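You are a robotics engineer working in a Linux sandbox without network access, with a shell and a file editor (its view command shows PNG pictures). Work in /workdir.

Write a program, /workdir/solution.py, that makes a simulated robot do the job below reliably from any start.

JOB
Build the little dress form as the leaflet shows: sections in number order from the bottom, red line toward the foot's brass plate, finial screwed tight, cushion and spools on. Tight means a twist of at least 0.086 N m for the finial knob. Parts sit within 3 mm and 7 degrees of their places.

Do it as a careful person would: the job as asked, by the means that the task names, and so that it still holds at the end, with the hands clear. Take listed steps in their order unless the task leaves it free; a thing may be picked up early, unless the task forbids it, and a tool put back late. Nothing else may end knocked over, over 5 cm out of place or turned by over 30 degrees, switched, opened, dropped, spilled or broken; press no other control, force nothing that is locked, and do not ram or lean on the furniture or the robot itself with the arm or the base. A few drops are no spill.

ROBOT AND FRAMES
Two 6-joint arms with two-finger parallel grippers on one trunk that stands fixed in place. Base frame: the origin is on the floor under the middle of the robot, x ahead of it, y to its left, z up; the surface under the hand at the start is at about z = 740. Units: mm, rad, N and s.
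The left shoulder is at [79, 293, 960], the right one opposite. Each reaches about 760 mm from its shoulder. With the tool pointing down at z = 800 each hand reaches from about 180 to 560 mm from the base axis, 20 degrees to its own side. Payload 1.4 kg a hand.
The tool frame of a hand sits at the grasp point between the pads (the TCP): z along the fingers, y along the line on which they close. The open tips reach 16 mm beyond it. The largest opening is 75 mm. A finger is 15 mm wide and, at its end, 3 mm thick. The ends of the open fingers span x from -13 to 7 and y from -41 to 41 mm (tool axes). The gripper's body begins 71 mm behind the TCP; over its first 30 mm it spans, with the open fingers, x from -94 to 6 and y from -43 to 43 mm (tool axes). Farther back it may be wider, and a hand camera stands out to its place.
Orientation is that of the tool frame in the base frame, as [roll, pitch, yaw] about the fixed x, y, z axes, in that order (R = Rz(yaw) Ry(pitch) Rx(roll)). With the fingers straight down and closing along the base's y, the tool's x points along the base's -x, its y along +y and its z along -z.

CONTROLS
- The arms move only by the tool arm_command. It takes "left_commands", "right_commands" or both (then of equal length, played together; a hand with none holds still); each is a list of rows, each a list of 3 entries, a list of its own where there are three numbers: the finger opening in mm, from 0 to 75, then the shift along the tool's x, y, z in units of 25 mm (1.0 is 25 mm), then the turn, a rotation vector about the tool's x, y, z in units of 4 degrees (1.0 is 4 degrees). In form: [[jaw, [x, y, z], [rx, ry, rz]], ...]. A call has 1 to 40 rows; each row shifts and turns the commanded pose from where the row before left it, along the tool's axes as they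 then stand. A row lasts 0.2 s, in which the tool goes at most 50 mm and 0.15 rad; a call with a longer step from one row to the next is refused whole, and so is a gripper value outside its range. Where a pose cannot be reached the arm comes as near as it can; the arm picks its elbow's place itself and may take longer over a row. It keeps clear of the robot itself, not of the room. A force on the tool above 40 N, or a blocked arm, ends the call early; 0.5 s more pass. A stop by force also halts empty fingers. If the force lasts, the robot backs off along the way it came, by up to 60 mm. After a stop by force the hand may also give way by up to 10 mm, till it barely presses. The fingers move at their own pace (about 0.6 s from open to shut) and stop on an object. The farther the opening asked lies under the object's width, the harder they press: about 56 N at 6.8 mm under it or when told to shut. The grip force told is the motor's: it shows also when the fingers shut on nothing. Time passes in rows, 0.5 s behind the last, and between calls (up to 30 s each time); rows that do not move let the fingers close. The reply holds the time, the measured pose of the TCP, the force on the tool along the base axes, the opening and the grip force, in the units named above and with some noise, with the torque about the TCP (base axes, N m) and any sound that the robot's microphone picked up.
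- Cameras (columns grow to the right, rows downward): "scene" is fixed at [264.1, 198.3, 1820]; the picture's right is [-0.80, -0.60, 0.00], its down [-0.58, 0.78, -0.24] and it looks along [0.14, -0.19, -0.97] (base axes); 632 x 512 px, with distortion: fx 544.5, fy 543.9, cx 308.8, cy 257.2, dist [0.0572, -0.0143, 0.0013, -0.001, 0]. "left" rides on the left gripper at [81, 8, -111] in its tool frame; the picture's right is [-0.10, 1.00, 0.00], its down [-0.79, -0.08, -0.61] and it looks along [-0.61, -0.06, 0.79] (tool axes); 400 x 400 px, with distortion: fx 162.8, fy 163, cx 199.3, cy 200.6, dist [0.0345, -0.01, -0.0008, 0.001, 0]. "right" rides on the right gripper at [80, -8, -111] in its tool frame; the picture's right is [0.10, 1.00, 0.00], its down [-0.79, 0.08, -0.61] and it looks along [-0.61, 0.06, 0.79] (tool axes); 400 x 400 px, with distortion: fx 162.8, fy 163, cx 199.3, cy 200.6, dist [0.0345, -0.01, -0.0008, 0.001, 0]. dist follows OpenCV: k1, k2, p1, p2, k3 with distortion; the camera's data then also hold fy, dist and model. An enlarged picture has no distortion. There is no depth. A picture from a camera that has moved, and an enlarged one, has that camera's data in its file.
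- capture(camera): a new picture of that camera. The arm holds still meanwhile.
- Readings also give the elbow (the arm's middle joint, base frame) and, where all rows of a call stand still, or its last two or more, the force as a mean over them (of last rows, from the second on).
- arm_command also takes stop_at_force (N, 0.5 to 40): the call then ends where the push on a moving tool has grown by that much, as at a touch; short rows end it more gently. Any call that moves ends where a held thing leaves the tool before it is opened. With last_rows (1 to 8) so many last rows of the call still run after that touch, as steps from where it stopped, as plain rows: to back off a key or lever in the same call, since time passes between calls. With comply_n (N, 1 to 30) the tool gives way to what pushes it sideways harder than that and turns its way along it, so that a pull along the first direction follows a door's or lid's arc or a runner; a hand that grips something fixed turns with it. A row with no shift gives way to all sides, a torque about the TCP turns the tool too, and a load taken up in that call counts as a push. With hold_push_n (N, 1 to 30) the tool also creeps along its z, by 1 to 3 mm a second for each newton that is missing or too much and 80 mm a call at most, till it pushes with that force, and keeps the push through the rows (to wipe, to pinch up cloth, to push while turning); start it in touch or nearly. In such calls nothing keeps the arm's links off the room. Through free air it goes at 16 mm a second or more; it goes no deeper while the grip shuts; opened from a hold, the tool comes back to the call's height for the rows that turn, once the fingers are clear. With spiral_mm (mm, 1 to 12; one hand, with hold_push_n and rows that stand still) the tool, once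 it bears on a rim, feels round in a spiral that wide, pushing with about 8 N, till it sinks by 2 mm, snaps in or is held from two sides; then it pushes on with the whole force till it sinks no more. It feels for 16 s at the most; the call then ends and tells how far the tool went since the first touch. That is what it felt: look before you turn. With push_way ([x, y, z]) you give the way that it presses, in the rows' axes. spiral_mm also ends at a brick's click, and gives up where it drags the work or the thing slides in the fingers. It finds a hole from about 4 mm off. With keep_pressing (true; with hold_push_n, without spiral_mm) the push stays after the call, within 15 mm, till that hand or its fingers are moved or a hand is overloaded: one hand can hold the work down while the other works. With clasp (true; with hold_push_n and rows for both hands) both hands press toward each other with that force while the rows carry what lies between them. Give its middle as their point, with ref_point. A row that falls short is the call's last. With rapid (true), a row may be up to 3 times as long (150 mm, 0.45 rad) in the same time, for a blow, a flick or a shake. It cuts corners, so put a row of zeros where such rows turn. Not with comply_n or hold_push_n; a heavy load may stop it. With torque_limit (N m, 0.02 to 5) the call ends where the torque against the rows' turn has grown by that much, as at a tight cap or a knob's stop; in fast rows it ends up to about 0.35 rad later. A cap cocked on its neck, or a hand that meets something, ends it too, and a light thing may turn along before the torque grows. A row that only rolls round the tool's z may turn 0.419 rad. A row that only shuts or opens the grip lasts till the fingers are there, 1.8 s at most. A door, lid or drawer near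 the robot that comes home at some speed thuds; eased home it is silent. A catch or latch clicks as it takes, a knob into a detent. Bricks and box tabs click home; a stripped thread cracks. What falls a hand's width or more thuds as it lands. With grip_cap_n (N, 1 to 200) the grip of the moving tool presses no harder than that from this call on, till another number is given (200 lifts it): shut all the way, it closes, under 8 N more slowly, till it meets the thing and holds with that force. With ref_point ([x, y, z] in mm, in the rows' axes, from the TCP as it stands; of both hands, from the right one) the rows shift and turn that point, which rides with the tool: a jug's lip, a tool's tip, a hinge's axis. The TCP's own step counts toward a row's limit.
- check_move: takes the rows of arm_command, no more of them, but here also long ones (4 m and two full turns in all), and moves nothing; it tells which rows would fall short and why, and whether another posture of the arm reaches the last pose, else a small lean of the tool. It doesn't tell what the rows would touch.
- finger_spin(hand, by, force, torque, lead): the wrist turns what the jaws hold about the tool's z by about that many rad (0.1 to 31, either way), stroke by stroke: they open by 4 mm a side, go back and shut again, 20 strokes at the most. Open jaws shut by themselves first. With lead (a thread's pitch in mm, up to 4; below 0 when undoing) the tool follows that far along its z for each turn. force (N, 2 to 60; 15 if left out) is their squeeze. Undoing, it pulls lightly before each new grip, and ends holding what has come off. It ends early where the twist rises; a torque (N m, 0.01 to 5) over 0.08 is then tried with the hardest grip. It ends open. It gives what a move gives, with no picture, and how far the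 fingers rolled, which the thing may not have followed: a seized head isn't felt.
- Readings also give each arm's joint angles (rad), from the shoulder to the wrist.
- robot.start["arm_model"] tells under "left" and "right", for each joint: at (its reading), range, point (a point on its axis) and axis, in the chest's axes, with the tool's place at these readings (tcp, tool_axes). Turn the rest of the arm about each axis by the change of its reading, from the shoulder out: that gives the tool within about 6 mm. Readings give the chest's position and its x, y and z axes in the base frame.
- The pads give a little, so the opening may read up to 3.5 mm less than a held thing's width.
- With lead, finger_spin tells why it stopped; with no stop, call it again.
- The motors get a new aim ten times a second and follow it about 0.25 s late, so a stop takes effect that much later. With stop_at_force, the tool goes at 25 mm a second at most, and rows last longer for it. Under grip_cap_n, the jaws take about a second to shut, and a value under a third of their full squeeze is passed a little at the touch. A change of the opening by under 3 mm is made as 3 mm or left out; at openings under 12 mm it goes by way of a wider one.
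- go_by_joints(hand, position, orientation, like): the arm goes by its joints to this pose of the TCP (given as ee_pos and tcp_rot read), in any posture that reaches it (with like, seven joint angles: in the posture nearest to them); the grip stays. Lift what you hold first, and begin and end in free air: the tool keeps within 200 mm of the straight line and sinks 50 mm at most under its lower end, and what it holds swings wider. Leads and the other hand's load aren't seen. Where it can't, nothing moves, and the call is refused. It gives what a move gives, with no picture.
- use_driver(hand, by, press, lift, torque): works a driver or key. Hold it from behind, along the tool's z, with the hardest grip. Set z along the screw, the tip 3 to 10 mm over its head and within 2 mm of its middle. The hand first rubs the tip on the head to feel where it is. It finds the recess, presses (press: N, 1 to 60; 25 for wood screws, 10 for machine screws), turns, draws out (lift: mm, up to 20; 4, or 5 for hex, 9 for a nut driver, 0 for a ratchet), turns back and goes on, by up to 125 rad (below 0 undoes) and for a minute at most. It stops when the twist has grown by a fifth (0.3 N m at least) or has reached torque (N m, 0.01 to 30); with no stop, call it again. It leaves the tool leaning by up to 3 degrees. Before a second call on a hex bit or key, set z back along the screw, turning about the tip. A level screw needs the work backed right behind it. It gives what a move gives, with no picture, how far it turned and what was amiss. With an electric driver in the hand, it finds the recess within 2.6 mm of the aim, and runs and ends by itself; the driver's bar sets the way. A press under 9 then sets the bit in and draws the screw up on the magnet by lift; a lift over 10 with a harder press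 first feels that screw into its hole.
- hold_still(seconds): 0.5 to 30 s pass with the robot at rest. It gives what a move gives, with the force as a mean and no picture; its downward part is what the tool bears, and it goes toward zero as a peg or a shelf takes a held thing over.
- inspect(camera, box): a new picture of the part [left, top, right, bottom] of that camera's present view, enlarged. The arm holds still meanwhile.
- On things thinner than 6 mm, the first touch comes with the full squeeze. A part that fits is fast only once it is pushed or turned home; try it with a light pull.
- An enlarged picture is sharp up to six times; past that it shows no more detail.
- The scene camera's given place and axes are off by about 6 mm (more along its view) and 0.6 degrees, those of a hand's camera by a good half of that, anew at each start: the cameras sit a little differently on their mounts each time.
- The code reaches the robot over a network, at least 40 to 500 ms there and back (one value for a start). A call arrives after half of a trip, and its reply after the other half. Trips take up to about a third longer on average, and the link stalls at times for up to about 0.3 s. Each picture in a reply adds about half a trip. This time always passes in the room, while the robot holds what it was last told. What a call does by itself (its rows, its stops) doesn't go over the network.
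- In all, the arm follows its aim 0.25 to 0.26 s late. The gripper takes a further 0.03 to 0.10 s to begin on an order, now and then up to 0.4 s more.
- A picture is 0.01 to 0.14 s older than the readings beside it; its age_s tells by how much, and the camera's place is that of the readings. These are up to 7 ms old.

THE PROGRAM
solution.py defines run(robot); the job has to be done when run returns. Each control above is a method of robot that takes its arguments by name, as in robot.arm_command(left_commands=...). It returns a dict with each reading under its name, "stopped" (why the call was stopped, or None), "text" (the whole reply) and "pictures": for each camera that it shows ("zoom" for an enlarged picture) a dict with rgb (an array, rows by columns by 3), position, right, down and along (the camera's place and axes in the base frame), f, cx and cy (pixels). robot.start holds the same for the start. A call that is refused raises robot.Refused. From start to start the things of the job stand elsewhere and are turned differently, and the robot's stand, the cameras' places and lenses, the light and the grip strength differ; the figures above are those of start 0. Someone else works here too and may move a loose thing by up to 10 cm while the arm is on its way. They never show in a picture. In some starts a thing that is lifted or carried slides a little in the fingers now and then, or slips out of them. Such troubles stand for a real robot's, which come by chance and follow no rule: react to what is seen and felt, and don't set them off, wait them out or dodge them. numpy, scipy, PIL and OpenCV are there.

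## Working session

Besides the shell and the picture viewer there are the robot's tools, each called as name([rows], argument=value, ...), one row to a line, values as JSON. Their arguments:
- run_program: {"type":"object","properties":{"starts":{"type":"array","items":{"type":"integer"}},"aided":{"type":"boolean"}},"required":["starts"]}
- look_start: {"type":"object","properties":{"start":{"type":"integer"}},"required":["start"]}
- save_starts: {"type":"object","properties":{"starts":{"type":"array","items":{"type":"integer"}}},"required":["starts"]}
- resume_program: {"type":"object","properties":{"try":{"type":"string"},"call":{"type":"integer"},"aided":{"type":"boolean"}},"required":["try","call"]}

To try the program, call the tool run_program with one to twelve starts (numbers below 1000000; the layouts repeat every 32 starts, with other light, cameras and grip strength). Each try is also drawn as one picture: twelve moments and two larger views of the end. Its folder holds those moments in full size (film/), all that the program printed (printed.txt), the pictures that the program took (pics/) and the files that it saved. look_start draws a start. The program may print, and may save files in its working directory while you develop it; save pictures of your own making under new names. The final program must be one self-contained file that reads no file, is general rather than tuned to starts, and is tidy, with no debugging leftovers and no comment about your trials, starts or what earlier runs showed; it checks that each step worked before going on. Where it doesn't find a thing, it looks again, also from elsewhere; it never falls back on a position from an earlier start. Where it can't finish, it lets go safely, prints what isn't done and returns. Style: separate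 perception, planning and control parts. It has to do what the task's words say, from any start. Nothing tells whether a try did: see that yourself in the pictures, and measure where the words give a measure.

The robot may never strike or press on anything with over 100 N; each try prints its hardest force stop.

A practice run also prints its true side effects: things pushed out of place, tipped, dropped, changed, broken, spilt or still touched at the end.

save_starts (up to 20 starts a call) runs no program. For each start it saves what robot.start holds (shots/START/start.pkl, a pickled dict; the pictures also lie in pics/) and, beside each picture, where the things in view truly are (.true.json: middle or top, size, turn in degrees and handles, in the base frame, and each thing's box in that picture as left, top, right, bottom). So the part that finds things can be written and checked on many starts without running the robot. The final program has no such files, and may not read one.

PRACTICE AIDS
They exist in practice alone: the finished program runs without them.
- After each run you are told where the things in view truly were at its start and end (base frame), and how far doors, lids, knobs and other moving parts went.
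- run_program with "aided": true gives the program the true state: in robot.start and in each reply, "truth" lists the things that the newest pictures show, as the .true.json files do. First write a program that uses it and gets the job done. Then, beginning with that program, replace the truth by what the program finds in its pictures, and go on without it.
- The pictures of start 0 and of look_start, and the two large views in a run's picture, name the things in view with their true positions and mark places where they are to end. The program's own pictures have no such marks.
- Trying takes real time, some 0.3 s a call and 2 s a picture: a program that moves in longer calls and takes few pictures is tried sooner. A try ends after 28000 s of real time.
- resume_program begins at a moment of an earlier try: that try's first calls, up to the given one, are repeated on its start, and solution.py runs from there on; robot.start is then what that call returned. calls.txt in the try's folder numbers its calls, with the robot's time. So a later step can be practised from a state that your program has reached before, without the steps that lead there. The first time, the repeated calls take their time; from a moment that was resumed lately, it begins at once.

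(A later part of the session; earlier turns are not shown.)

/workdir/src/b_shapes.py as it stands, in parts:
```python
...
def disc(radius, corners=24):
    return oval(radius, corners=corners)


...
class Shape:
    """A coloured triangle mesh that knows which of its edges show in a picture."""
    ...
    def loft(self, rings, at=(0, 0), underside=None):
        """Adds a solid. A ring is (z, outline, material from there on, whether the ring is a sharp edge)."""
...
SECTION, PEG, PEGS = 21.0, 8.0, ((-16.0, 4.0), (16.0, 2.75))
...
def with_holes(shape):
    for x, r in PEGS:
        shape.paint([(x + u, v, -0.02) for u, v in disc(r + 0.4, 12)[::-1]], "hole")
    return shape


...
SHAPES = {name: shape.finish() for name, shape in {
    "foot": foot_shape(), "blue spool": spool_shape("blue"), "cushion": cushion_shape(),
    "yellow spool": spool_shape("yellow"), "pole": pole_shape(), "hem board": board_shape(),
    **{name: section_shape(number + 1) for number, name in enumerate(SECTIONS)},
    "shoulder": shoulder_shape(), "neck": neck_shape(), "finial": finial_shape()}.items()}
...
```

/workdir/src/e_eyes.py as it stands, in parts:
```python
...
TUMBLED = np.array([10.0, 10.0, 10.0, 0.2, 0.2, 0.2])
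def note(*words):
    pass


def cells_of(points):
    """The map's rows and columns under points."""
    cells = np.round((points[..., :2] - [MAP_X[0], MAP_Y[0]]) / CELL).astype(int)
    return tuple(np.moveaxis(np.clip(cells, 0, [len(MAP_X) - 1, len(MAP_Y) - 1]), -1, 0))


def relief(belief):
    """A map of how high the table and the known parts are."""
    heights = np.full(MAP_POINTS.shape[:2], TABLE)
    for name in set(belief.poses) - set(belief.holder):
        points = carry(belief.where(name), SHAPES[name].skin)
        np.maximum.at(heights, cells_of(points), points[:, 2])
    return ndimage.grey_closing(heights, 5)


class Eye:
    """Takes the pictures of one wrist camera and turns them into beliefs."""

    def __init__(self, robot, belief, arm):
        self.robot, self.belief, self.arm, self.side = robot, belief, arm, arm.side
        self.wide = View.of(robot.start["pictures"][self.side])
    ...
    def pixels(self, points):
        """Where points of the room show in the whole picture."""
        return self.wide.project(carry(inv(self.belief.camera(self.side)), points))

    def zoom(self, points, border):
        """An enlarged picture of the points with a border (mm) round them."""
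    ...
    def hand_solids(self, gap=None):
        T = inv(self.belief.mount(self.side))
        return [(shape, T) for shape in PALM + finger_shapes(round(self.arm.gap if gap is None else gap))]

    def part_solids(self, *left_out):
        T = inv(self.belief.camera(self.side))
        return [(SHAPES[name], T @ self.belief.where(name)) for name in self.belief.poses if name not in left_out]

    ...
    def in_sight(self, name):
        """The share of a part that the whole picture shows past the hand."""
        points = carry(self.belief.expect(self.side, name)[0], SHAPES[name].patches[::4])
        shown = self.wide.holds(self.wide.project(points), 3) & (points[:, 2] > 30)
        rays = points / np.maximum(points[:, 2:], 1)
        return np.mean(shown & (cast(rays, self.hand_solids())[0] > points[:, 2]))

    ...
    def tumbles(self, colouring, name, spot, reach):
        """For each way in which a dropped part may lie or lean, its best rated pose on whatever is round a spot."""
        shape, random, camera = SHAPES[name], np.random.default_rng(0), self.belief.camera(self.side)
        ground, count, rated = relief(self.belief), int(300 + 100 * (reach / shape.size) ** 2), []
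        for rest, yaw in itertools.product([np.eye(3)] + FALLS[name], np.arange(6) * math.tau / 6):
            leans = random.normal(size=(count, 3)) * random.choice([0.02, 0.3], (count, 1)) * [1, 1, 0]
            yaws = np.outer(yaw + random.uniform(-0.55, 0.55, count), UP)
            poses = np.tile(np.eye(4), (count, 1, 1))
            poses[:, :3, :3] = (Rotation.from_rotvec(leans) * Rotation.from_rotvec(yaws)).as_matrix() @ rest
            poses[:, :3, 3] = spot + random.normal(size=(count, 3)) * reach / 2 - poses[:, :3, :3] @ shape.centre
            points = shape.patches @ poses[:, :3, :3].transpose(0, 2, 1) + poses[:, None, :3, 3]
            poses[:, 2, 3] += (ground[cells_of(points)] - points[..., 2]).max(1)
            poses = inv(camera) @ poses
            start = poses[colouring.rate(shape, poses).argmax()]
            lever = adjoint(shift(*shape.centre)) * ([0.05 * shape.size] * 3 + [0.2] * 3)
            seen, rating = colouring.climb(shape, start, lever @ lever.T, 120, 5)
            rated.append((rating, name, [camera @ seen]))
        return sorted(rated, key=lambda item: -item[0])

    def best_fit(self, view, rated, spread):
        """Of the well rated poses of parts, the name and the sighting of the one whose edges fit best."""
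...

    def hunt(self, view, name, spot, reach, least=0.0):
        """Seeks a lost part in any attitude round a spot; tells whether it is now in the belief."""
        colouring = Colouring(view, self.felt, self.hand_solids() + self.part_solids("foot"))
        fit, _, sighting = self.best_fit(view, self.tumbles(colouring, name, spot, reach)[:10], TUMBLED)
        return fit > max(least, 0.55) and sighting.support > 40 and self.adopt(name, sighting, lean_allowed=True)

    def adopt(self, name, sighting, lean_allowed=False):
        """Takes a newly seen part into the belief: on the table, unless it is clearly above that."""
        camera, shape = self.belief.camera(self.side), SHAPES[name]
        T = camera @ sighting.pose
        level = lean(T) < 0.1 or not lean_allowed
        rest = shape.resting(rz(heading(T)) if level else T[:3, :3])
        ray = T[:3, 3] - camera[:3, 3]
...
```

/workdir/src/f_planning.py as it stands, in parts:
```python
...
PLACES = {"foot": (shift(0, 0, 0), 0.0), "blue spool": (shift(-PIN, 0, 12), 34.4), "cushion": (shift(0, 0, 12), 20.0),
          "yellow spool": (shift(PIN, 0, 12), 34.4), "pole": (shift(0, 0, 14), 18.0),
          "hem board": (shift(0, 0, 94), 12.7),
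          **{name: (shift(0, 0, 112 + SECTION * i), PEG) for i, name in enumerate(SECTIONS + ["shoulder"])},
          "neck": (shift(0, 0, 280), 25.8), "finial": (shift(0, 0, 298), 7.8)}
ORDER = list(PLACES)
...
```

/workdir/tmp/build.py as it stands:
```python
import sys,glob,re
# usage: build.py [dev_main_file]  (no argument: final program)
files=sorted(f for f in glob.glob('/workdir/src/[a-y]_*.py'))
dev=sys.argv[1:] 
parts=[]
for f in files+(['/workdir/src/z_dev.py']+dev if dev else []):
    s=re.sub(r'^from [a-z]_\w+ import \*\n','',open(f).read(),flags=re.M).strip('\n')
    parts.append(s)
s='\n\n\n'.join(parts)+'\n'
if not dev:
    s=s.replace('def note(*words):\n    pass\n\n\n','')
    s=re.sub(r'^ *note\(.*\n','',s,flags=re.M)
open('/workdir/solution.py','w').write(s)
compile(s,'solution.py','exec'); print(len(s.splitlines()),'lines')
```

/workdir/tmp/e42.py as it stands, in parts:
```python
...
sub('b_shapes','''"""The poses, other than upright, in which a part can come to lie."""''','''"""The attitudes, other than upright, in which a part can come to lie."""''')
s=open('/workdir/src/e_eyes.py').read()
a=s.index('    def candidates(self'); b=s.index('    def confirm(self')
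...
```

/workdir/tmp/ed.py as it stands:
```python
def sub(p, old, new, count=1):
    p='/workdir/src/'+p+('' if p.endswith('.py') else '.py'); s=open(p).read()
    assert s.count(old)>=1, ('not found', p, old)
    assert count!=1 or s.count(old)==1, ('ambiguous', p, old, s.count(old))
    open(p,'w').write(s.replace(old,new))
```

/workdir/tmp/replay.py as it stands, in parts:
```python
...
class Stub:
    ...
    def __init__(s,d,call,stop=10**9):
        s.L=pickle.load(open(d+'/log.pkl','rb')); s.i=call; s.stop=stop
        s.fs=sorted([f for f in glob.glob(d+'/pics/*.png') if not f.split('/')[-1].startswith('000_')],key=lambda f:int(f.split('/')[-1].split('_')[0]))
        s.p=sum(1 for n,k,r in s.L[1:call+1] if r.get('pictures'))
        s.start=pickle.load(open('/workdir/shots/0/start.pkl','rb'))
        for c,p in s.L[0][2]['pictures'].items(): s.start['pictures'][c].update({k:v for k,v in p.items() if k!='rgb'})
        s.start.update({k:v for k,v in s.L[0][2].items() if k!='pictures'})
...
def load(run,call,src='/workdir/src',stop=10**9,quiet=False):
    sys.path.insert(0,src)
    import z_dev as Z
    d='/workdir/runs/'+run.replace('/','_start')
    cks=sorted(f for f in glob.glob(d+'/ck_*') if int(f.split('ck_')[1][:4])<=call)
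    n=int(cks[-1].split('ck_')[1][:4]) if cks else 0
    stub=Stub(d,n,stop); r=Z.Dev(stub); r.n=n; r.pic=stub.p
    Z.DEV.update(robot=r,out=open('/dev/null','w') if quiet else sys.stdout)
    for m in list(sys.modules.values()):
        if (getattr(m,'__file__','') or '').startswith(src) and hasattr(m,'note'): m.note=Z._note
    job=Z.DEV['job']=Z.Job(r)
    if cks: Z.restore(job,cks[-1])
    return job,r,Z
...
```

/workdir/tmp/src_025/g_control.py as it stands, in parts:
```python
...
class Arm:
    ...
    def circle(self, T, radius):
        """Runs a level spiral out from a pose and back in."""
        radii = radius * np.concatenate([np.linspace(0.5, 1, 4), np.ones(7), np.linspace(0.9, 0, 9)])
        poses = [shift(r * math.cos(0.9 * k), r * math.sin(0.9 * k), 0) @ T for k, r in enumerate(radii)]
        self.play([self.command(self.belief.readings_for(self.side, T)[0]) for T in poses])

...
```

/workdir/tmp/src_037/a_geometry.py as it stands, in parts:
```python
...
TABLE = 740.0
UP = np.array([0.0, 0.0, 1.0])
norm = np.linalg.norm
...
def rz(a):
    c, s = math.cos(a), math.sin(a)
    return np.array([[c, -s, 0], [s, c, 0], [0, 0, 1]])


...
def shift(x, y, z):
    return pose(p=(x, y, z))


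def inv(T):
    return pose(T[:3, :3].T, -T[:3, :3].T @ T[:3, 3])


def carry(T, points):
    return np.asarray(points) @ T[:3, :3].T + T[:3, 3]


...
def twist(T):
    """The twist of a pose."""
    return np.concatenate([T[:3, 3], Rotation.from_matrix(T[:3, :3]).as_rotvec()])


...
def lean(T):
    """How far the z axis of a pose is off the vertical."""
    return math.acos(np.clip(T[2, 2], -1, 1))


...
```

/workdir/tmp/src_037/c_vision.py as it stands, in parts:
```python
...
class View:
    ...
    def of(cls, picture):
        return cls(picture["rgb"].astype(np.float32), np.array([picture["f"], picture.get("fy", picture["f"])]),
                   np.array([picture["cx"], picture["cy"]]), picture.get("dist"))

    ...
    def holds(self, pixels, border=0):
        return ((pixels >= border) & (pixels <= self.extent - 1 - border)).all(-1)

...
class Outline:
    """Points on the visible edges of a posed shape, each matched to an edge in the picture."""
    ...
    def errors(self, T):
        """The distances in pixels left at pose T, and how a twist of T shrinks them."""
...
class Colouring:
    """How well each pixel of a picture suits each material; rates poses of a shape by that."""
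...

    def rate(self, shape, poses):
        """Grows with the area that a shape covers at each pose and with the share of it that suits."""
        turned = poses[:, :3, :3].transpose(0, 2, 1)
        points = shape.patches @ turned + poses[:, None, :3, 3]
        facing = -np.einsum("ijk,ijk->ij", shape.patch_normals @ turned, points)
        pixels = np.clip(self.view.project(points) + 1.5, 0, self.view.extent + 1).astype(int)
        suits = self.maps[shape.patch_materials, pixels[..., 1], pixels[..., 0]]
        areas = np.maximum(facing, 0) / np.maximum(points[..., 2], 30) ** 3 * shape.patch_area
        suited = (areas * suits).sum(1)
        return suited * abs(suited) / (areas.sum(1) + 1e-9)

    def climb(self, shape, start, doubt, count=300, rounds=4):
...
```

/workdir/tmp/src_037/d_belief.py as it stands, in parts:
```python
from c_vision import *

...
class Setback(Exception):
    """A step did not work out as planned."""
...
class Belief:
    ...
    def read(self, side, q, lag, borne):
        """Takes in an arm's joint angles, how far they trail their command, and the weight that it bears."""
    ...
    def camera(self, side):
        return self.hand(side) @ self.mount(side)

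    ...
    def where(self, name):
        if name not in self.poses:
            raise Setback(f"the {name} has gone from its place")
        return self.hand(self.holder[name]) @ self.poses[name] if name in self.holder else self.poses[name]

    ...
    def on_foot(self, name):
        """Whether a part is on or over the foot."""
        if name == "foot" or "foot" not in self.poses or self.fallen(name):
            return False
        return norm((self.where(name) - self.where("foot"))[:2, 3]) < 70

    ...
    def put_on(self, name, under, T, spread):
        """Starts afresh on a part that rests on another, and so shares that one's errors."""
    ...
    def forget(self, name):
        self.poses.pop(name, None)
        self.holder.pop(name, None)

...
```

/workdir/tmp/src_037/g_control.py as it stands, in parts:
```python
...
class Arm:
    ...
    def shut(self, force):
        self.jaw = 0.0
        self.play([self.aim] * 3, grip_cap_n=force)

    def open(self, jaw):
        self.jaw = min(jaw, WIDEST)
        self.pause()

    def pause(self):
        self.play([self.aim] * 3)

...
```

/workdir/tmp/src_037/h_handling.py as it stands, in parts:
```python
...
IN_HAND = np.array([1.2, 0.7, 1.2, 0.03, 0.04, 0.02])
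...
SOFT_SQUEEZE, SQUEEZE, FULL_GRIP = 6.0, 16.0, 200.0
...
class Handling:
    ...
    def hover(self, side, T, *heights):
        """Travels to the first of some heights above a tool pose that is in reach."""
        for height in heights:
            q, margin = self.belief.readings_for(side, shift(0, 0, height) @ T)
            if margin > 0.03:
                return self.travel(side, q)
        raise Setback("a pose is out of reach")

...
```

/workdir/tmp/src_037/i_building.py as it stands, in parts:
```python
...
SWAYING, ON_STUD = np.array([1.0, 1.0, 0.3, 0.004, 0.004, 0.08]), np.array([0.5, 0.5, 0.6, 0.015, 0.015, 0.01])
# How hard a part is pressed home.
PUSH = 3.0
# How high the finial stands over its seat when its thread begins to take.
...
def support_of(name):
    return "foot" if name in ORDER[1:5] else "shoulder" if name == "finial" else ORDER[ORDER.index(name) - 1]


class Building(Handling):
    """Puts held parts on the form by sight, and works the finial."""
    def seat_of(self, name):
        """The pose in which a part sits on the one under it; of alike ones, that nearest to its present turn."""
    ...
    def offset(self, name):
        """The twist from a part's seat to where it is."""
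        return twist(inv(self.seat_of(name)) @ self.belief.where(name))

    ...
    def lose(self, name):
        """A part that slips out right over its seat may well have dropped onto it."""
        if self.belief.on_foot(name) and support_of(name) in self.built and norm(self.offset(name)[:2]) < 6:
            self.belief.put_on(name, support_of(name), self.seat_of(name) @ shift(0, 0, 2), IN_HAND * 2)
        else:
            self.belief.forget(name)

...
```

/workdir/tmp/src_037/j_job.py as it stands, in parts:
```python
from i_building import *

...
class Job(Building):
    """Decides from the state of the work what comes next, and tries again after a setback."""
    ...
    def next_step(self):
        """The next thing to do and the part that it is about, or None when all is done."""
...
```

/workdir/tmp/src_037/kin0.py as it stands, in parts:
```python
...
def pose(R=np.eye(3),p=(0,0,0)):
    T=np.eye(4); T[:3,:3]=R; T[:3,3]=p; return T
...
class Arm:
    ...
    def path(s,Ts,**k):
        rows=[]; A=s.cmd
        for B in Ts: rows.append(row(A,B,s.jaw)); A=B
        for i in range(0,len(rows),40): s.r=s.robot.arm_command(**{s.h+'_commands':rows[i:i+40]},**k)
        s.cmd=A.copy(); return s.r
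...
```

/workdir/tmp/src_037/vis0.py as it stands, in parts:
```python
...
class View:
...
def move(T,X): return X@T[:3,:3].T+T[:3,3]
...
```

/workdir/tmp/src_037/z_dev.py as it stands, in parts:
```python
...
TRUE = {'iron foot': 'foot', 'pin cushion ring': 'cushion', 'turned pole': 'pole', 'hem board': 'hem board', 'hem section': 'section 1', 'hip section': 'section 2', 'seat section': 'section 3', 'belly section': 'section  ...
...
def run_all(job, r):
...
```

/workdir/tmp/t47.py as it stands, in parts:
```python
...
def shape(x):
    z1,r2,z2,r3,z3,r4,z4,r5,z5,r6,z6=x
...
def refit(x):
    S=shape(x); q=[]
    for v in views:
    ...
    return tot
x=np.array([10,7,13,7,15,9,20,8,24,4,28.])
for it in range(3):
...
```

```bash
cd /workdir; python3 - <<'EOF'
s=open('tmp/t47.py').read()
s=s[:s.index('x=np.array([10,7')]+'''
x=np.array([10.1,7.6,13.1,6.8,15.0,9.3,20.2,8.3,23.9,4.8,28.0]); refit(x); print(np.round(refit(x),2).tolist())
ims=[]
for view,T,oth in views:
    o=Z.Outline(view,shape(x),T,oth,3,True); e=o.errors(T)[0]
    c=o.pixels.mean(0); h=np.ptp(o.pixels,axis=0).max()*0.6; s=500/(2*h)
    im=cv2.warpAffine(view.image[:,:,::-1].astype(np.uint8),np.array([[s,0,250-s*c[0]],[0,s,250-s*c[1]]]),(500,500),flags=cv2.INTER_CUBIC); im=(255*(im/255.)**0.7).astype(np.uint8)
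    for (u,v),ee,ss in zip((o.pixels-c)*s+250,e,o.strength): cv2.circle(im,(int(u),int(v)),1,(255,80,0) if ss<.25 else (0,255,0) if abs(ee)*T[2,3]/view.focal[0]<.35 else (0,0,255),-1)
    ims.append(im)
cv2.imwrite('tmp/o.png',np.vstack([np.hstack(ims[i:i+3]) for i in (0,3,6)]))
'''
open('tmp/t48.py','w').write(s)
EOF
python3 tmp/t48.py | tail -1
```

```text
[0.89, 0.74, 0.85, 0.8, 0.73, 0.66, 0.46, 0.83, 0.92]
```

View /workdir/tmp/o.png

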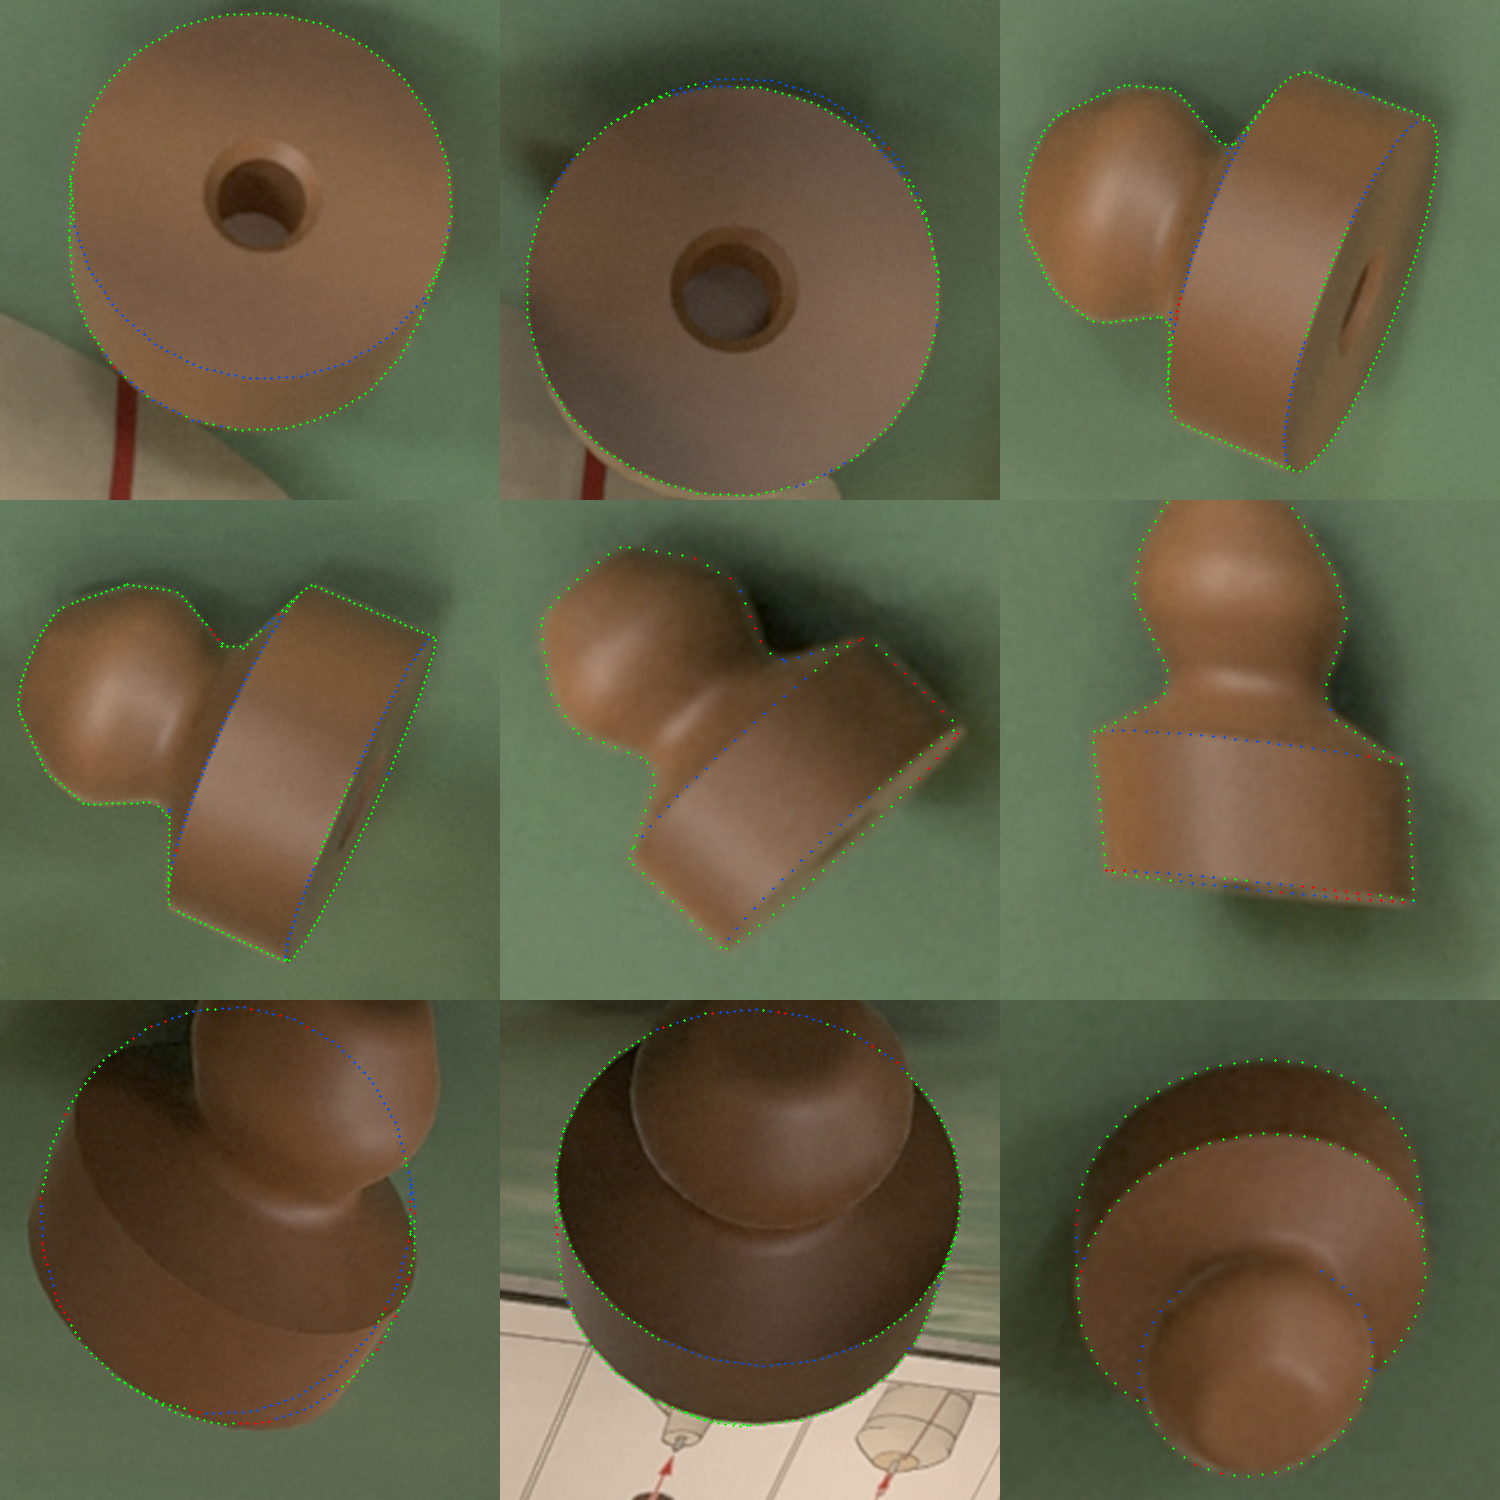

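```bash
cd /workdir; cat > tmp/e43.py <<'EOF'
import sys; sys.path.insert(0,'/workdir/tmp')
from ed import sub
sub('b_shapes','''    ball = [(20 + 9 * math.sin(a), disc(9 * math.cos(a)), "wood", 0) for a in np.radians([-40, -15, 10, 35, 58, 80])]
    return Shape().loft([(0, disc(14), "dark wood", 1), (10, disc(14), "wood", 1), (13.4, disc(6.3), "wood", 0),
                         *ball])
''','''    knob = [(z, disc(r), "wood", 0) for z, r in ((13.1, 7.6), (15, 6.8), (20.2, 9.3), (23.9, 8.3), (28, 4.8))]
    shape = Shape().loft([(0, disc(14), "dark wood", 1), (10, disc(14), "wood", 1), *knob])
    return with_holes(shape, [(0.0, 2.5)])
''')
sub('b_shapes','''def with_holes(shape):
    for x, r in PEGS:
''','''def with_holes(shape, pegs=PEGS):
    for x, r in pegs:
''')
sub('e_eyes','''                self.tried.append(spots[0][0])
''','''                self.tried.append(spots[0][0])
        if self.belief.lost - set(fixed) and "foot" in self.belief.poses:
            self.hunt_on_form(self.belief.lost - set(fixed))
''')
sub('e_eyes','''    def adopt(self''','''    def hunt_on_form(self, names):
        """Seeks lost parts on the foot and on top of what stands on it."""
        middle = self.belief.where("foot")[:3, 3]
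        top = np.array([*middle[:2], relief(self.belief)[cells_of(middle)] + 10])
        for spot, reach in ((top, 30), (middle + UP * 20, 85)):
            if names & self.belief.lost and self.wide.holds(self.pixels(spot), 20):
                view = self.zoom(around(spot, reach + 30), 0)
                for name in names & self.belief.lost:
                    self.hunt(view, name, spot, reach)

    def adopt(self''')
sub('e_eyes','''        view = self.zoom(spot + reach * np.array([[1, 0, 0], [-1, 0, 0], [0, 1, 0], [0, -1, 0]]), 0)
''','''        view = self.zoom(around(spot, reach), 0)
''')
sub('e_eyes','''def relief(belief):''','''def around(spot, reach):
    return spot + np.pad(disc(reach, 4), ((0, 0), (0, 1)))


def relief(belief):''')
EOF
python3 tmp/e43.py
cat > tmp/t49.py <<'EOF'
"""false positives of the hunt on the form: the part that is next is declared lost; pictures of later/earlier"""
import sys,time,re; sys.path.insert(0,'/workdir/tmp')
from replay import *
import copy
run=sys.argv[1]; d='/workdir/runs/'+run.replace('/','_start')
for f in sorted(glob.glob(d+'/ck_*_add_*')):
    c0=int(f.split('ck_')[1][:4])
    job,r,Z=load(run,c0,quiet=True); stub=r.robot; B=copy.deepcopy(job.belief.__dict__)
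    if len(job.built)<2: continue
    calls=[i for i,(n,k,x) in enumerate(stub.L) if i and x.get('pictures')]
    c=max(i for i in calls if i<=c0); p=calls.index(c)+1
    side=stub.L[c][1]['camera']; eye=job.eyes[side]
    pic=dict(list(stub.L[c][2]['pictures'].values())[0]); pic['rgb']=cv2.imread(stub.fs[p-1])[:,:,::-1].copy()
    view=Z.View.of(pic); out=[]
    mid=job.belief.where('foot')[:3,3]; top=np.array([*mid[:2],Z.relief(job.belief)[Z.cells_of(mid)]+10])
    nxt=Z.ORDER[len(job.built)]
    for name in (nxt,job.built[-1]):
        job.belief.__dict__.update(copy.deepcopy(B)); T0=job.belief.where(name); job.belief.forget(name)
        col=Z.Colouring(view,eye.felt,eye.hand_solids()+eye.part_solids('foot'))
        spot,reach=(top,30) if len(job.built)>3 else (mid+Z.UP*20,85)
        fit,_,s=eye.best_fit(view,eye.tumbles(col,name,spot,reach)[:10],Z.TUMBLED)
        T=s and job.belief.camera(side)@s.pose
        out.append('%s fit %.2f n %.0f off %s'%(name,fit,s.support if s else 0,s and np.round(Z.twist(Z.inv(T0)@T)*[1,1,1,57,57,57]).astype(int).tolist()))
    print(c,'ABSENT',out[0],' | PRESENT',out[1])
EOF
python3 tmp/t49.py 029/65; python3 tmp/t49.py 029/69
```

```text
248 ABSENT cushion fit 0.66 n 45 off [-330, -431, 24, -35, 44, 43]  | PRESENT blue spool fit 0.93 n 263 off [0, 0, 0, 0, 0, -34]
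311 ABSENT cushion fit 0.00 n 0 off None  | PRESENT blue spool fit 0.00 n 0 off None
337 ABSENT yellow spool fit 0.47 n 81 off [-74, 356, 25, 76, 60, 81]  | PRESENT cushion fit 0.79 n 232 off [0, 0, 0, -1, 0, -165]
365 ABSENT pole fit 0.16 n 25 off [-306, 176, 36, 92, 31, 75]  | PRESENT yellow spool fit 0.47 n 97 off [-5, 2, 29, 124, 54, 52]
391 ABSENT hem board fit 0.35 n 36 off [-293, -337, 38, 58, -79, -59]  | PRESENT pole fit 0.26 n 39 off [0, -17, 35, -38, 10, 35]
436 ABSENT section 1 fit 0.14 n 13 off [24, -361, 149, -44, 4, 57]  | PRESENT hem board fit 1.06 n 333 off [0, 0, 0, 0, 0, 0]
463 ABSENT section 2 fit 0.27 n 17 off [-53, -244, 183, 65, -139, 1]  | PRESENT section 1 fit 0.28 n 32 off [8, -13, 25, 63, -54, -51]
487 ABSENT section 3 fit 0.87 n 72 off [229, -374, 177, 45, 63, 94]  | PRESENT section 2 fit 0.24 n 40 off [-16, -11, 30, 55, 35, 43]
511 ABSENT section 4 fit 0.33 n 32 off [110, -303, 197, -12, -161, 14]  | PRESENT section 3 fit 0.26 n 66 off [-1, -15, 14, -107, -105, 13]
538 ABSENT section 5 fit 0.37 n 30 off [-16, -285, 200, 55, 59, 58]  | PRESENT section 4 fit 0.26 n 62 off [10, -26, 28, 162, 28, -20]
566 ABSENT section 6 fit 0.24 n 29 off [-257, -322, 241, -32, 100, -77]  | PRESENT section 5 fit 0.26 n 78 off [2, -18, 18, 25, 62, 110]
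592 ABSENT section 7 fit 0.31 n 55 off [-108, -161, 261, -49, 99, -135]  | PRESENT section 6 fit 0.39 n 70 off [0, -12, 32, -72, -78, 83]
621 ABSENT shoulder fit 0.11 n 13 off [94, -209, 273, 122, -1, 5]  | PRESENT section 7 fit 0.27 n 60 off [33, -5, 23, -59, -103, 97]
649 ABSENT neck fit 0.34 n 43 off [-249, -258, 294, 108, -69, -43]  | PRESENT shoulder fit 1.05 n 260 off [0, 0, 0, 0, 0, 0]
677 ABSENT finial fit 0.33 n 39 off [-140, 200, 285, -19, -47, -147]  | PRESENT neck fit 0.55 n 98 off [-14, 12, 33, -144, -93, 44]
234 ABSENT cushion fit 0.61 n 51 off [-256, -43, 21, 8, 65, 138]  | PRESENT blue spool fit 0.89 n 267 off [0, 0, 0, 0, 0, -43]
262 ABSENT yellow spool fit 0.38 n 45 off [-254, 315, 26, 75, 13, 22]  | PRESENT cushion fit 0.60 n 118 off [-37, 20, 30, -27, 77, -112]
291 ABSENT pole fit 0.14 n 22 off [-291, -287, 34, 36, 72, 133]  | PRESENT yellow spool fit 0.30 n 80 off [-5, -2, 29, 61, 110, 59]
323 ABSENT hem board fit 0.29 n 57 off [288, -376, 83, -132, -36, 68]  | PRESENT pole fit 0.32 n 66 off [16, 0, 13, -23, -14, 119]
355 ABSENT section 1 fit 0.16 n 35 off [298, 409, 134, 65, 40, 35]  | PRESENT hem board fit 0.71 n 165 off [0, 0, 25, 0, -179, 0]
383 ABSENT section 2 fit 0.22 n 28 off [-305, -51, 156, -41, -14, -159]  | PRESENT section 1 fit 0.44 n 166 off [0, 2, 0, -2, 9, 175]
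408 ABSENT section 3 fit 0.38 n 28 off [213, -252, 194, 137, -41, -12]  | PRESENT section 2 fit 0.29 n 55 off [6, -11, 25, -134, 82, -48]
432 ABSENT section 4 fit 0.37 n 35 off [-187, -157, 199, -129, -94, -11]  | PRESENT section 3 fit 0.27 n 70 off [6, -15, 15, -100, -98, 10]
456 ABSENT section 5 fit 0.95 n 102 off [-515, -175, 212, 71, 1, 25]  | PRESENT section 4 fit 0.54 n 173 off [-3, 0, 2, 2, -5, 175]
484 ABSENT section 6 fit 0.47 n 37 off [-194, -99, 215, 4, -13, 36]  | PRESENT section 5 fit 0.24 n 71 off [6, -19, 22, 32, 55, 109]
506 ABSENT section 6 fit 0.00 n 0 off None  | PRESENT section 5 fit 0.00 n 0 off None
532 ABSENT section 7 fit 0.43 n 88 off [-327, -117, 235, 9, 15, -19]  | PRESENT section 6 fit 0.32 n 66 off [-6, -3, 13, -53, 108, -74]
557 ABSENT shoulder fit 0.21 n 26 off [158, -71, 277, 82, 41, 2]  | PRESENT section 7 fit 0.30 n 72 off [4, -14, 23, 122, -98, -34]
584 ABSENT neck fit 0.47 n 67 off [-218, 204, 283, 6, 17, -13]  | PRESENT shoulder fit 0.43 n 85 off [-37, -9, 29, 68, 1, 155]
611 ABSENT finial fit 0.56 n 39 off [-351, 408, 318, -13, 137, 102]  | PRESENT neck fit 0.94 n 48 off [2, -13, 28, 1, 15, 12]
```

```bash
cd /workdir; cat > tmp/e44.py <<'EOF'
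import sys; sys.path.insert(0,'/workdir/tmp')
from ed import sub
s=open('/workdir/src/e_eyes.py').read()
a=s.index('    def hunt(self'); b=s.index('    def adopt(self')
s=s[:a]+'''    def hunt(self, view, name, spot, reach, least=0.0):
        """Seeks a lost part in any attitude round a spot; tells whether it is now in the belief."""
        colouring = Colouring(view, self.felt, self.hand_solids() + self.part_solids("foot"))
        fit, _, sighting = self.best_fit(view, self.tumbles(colouring, name, spot, reach)[:10], TUMBLED)
        if fit <= max(least, 0.55):
            return False
        suited, area = colouring.cover(SHAPES[name], sighting.pose[None])
        afloat = hovering(SHAPES[name], self.belief.camera(self.side) @ sighting.pose, relief(self.belief))
        note("hunt", name, fit, sighting, float(suited[0] / area[0]), float(afloat))
        return suited > 0.3 * area and abs(afloat) < 15 and self.adopt(name, sighting, lean_allowed=True)

'''+s[b:]
open('/workdir/src/e_eyes.py','w').write(s)
sub('e_eyes','''        if self.belief.lost - set(fixed) and "foot" in self.belief.poses:
            self.hunt_on_form(self.belief.lost - set(fixed))
''','''        if "foot" in self.belief.poses and self.in_sight("foot") > 0.7:
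            spot = self.belief.where("foot")[:3, 3] + UP * 20
            for name in self.belief.lost - set(fixed):
                self.hunt(self.zoom(around(spot, 115), 0), name, spot, 85)
''')
sub('e_eyes','''            points = shape.patches @ poses[:, :3, :3].transpose(0, 2, 1) + poses[:, None, :3, 3]
            poses[:, 2, 3] += (ground[cells_of(points)] - points[..., 2]).max(1)
''','''            poses[:, 2, 3] -= hovering(shape, poses, ground)
''')
sub('e_eyes','''    return ndimage.grey_closing(heights, 5)
''','''    return ndimage.grey_closing(heights, 5)


def hovering(shape, poses, ground):
    """How far a shape, at one or many poses, is above a relief."""
    points = shape.patches @ np.swapaxes(poses[..., :3, :3], -1, -2) + poses[..., None, :3, 3]
    return (points[..., 2] - ground[cells_of(points)]).min(-1)
''')
sub('e_eyes','''    """A map of how high the table and the known parts are."""''','''    """A map of how high the table and the known parts on it are, without the upper form."""''')
sub('e_eyes','''        points = carry(belief.where(name), SHAPES[name].skin)
        np.maximum.at''','''        points = carry(belief.where(name), SHAPES[name].skin)
        points = points[points[:, 2] < TABLE + 60]
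        np.maximum.at''')
sub('c_vision','''    def rate(self, shape, poses):
        """Grows with the area that a shape covers at each pose and with the share of it that suits."""
''','''    def cover(self, shape, poses):
        """How much of the picture suits a shape at each pose, and how much it covers there."""
''')
sub('c_vision','''        suited = (areas * suits).sum(1)
        return suited * abs(suited) / (areas.sum(1) + 1e-9)
''','''        return (areas * suits).sum(1), areas.sum(1)

    def rate(self, shape, poses):
        """Grows with the area that a shape covers at each pose and with the share of it that suits."""
        suited, area = self.cover(shape, poses)
        return suited * abs(suited) / (area + 1e-9)
''')
sub('i_building','''        """A part that slips out right over its seat may well have dropped onto it."""
        if self.belief.on_foot(name) and support_of(name) in self.built and norm(self.offset(name)[:2]) < 6:
            self.belief.put_on(name, support_of(name), self.seat_of(name) @ shift(0, 0, 2), IN_HAND * 2)
        else:
''','''        """A part that slips out over its seat may well have dropped onto it, or onto what sticks up there."""
        aside = self.offset(name)[:2] if self.belief.on_foot(name) and support_of(name) in self.built else [99, 99]
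        if norm(aside) < max(6, 0.6 * SHAPES[name].radius):
            height = 2 if norm(aside) < 3 else min(PLACES[name][1], 12) - 2
            self.belief.put_on(name, support_of(name), self.seat_of(name) @ shift(*aside, height), DROPPED)
        else:
''')
sub('i_building','''# How hard a part is pressed home.
''','''# How far a part may lie from under the place where it slipped out.
DROPPED = np.array([3.0, 3.0, 4.0, 0.1, 0.1, 0.06])
# How hard a part is pressed home.
''')
EOF
python3 tmp/e44.py; python3 tmp/t46.py 037/1 366 600 520 -400 | grep "hunt\|->" | cut -c1-200| head -40;  python3 tmp/t46.py 037/3 137 209 515 -320 | grep "hunt\|->"| cut -c1-200| head -20;  python3 tmp/t46.py 037/1 167 203 | grep "hunt\|->"| cut -c1-200| head -20;python3 tmp/t46.py 037/3 268 350 | grep "hunt\|->"| cut -c1-200 | head -50; python3 tmp/t46.py 037/1 366 460 | grep "hunt\|->" | cut -c1-200| head -40
```

```text
[c371 p151 t0] hunt finial 0.68 q=0.68 n=83 px=0.38 0.57 -2.52 
   -> finial [ 521.7 -399.9  750.3] lean 107 cpu 0.5
[c385 p159 t0] hunt finial 0.70 q=0.70 n=102 px=0.34 0.73 -4.31 
   -> finial [ 521.7 -399.7  748.1] lean 112 cpu 0.6
[c520 p219 t0] hunt finial 0.68 q=0.68 n=97 px=0.34 0.70 -2.31 
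   -> finial [ 521.1 -400.   749.7] lean 111 cpu 0.7
[c525 p221 t0] hunt finial 0.65 q=0.65 n=143 px=0.30 0.74 -0.87 
   -> finial [ 521.1 -399.7  750.5] lean 113 cpu 0.7
[c555 p234 t0] hunt finial 0.72 q=0.72 n=106 px=0.35 0.74 -0.20 
   -> finial [ 521.4 -398.6  751.1] lean 114 cpu 0.6
[c559 p236 t0] hunt finial 0.78 q=0.78 n=97 px=0.36 0.76 -0.57 
   -> finial [ 521.3 -398.2  750.9] lean 114 cpu 0.5
[c141 p67 t0] hunt finial 0.75 q=0.75 n=77 px=0.43 0.72 -3.01 
   -> finial [ 516.5 -318.9  749.8] lean 113 cpu 0.5
[c147 p70 t0] hunt finial 0.76 q=0.76 n=119 px=0.35 0.69 -2.35 
   -> finial [ 516.  -320.   749.6] lean 114 cpu 0.5
[c209 p101 t0] hunt finial 0.65 q=0.65 n=96 px=0.37 0.68 -0.81 
   -> finial [ 515.2 -321.3  750.8] lean 114 cpu 0.5
[c190 p81 t0] hunt shoulder 1.03 q=0.94 n=338 px=0.38 0.88 1.34 
   -> shoulder [616.1 177.2 755. ] lean 119 cpu 0.9
[c203 p88 t0] hunt shoulder 1.04 q=0.90 n=326 px=0.37 0.87 1.84 
   -> shoulder [616.3 175.8 755.5] lean 119 cpu 0.7
[c280 p133 t0] hunt section 6 0.97 q=0.97 n=282 px=0.41 0.84 3.58 
   -> section 6 [591.8 308.9 756.9] lean 166 cpu 1.1
[c290 p141 t0] hunt section 6 0.97 q=0.97 n=230 px=0.45 0.84 2.65 
   -> section 6 [591.9 308.6 756.3] lean 166 cpu 0.9
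[c341 p161 t0] hunt section 6 0.99 q=0.99 n=249 px=0.45 0.81 2.55 
   -> section 6 [588.8 307.5 756.2] lean 166 cpu 0.7
[c371 p151 t0] hunt finial 0.68 q=0.68 n=83 px=0.38 0.57 -2.52 
   -> finial [ 521.7 -399.9  750.3] lean 107 cpu 0.5
[c385 p159 t0] hunt finial 0.70 q=0.70 n=102 px=0.34 0.71 -4.26 
   -> finial [ 521.8 -399.7  748. ] lean 112 cpu 0.6
```

```bash
cd /workdir; cat > tmp/main_stress.py <<'EOF'
KEYS = {v: k for k, v in TRUE.items()}
def truth_of(r, name):
    key = KEYS.get(name, 'spool')
    return [(t['centre'], t['yaw'], t['tilt']) for t in r.truth.values() if key in t['name']]
def dev_main(job, r):
    start = int(os.getcwd().split('start')[-1]); rng = np.random.default_rng(start + 1000)
    victims = {name: (rng.uniform(0, 1) ** 1.2 * 125, rng.normal() * 0.5, rng.uniform(0, 50)) for name in ORDER[1:] if rng.uniform() < 0.4}
    if r.resumed: victims = {}
    def fit(move):
        name, side = move.name, move.side
        if name not in victims: return Building.fit(job, move)
        d, swing, extra = victims.pop(name); arm = job.arms[side]
        way = (job.belief.where(name) - move.target)[:3, 3] * [1, 1, 0]; way = rz(swing) @ way / norm(way) * d
        T = shift(*way) @ move.target @ inv(job.belief.poses[name]); e = PLACES[name][1]
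        job.hover(side, T, e + 26 + extra * d / 125, e + 26, e + 18, e + 12)
        note('DROP', name, 'd %.0f' % d, job.belief.where(name)[:3, 3])
        arm.open(arm.gap + 8); arm.pause(); arm.shut(SQUEEZE)
        raise Setback('injected drop')
    def find(name):
        note('STATE', name, truth_of(r, name))
        if job.tries['find', name] > 2: job.tries['find', name] = 99; raise Setback('given up')
        Job.find(job, name); job.tries['find', name] = 0
        note('FOUND', name, truth_of(r, name), carry(job.belief.where(name), SHAPES[name].middle), math.degrees(lean(job.belief.where(name))))
    find.__name__ = 'find'
    global save
    plain = save
    def save(job, r, tag, index):
        del job.fit, job.find
        try: plain(job, r, tag, index)
        finally: job.fit, job.find = fit, find
    job.fit, job.find = fit, find
    job.tighten = None
    del job.tighten
    def stop():
        step = Job.next_step(job)
        return None if step and step[0].__name__ == 'fasten' else step
    Job_next = Job.next_step
    Job.next_step = lambda self: (lambda step: None if step and step[0].__name__ == 'fasten' else step)(Job_next(self))
    run_all(job, r)
EOF
python3 tmp/build.py tmp/main_stress.py
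```

```text
2619 lines
```

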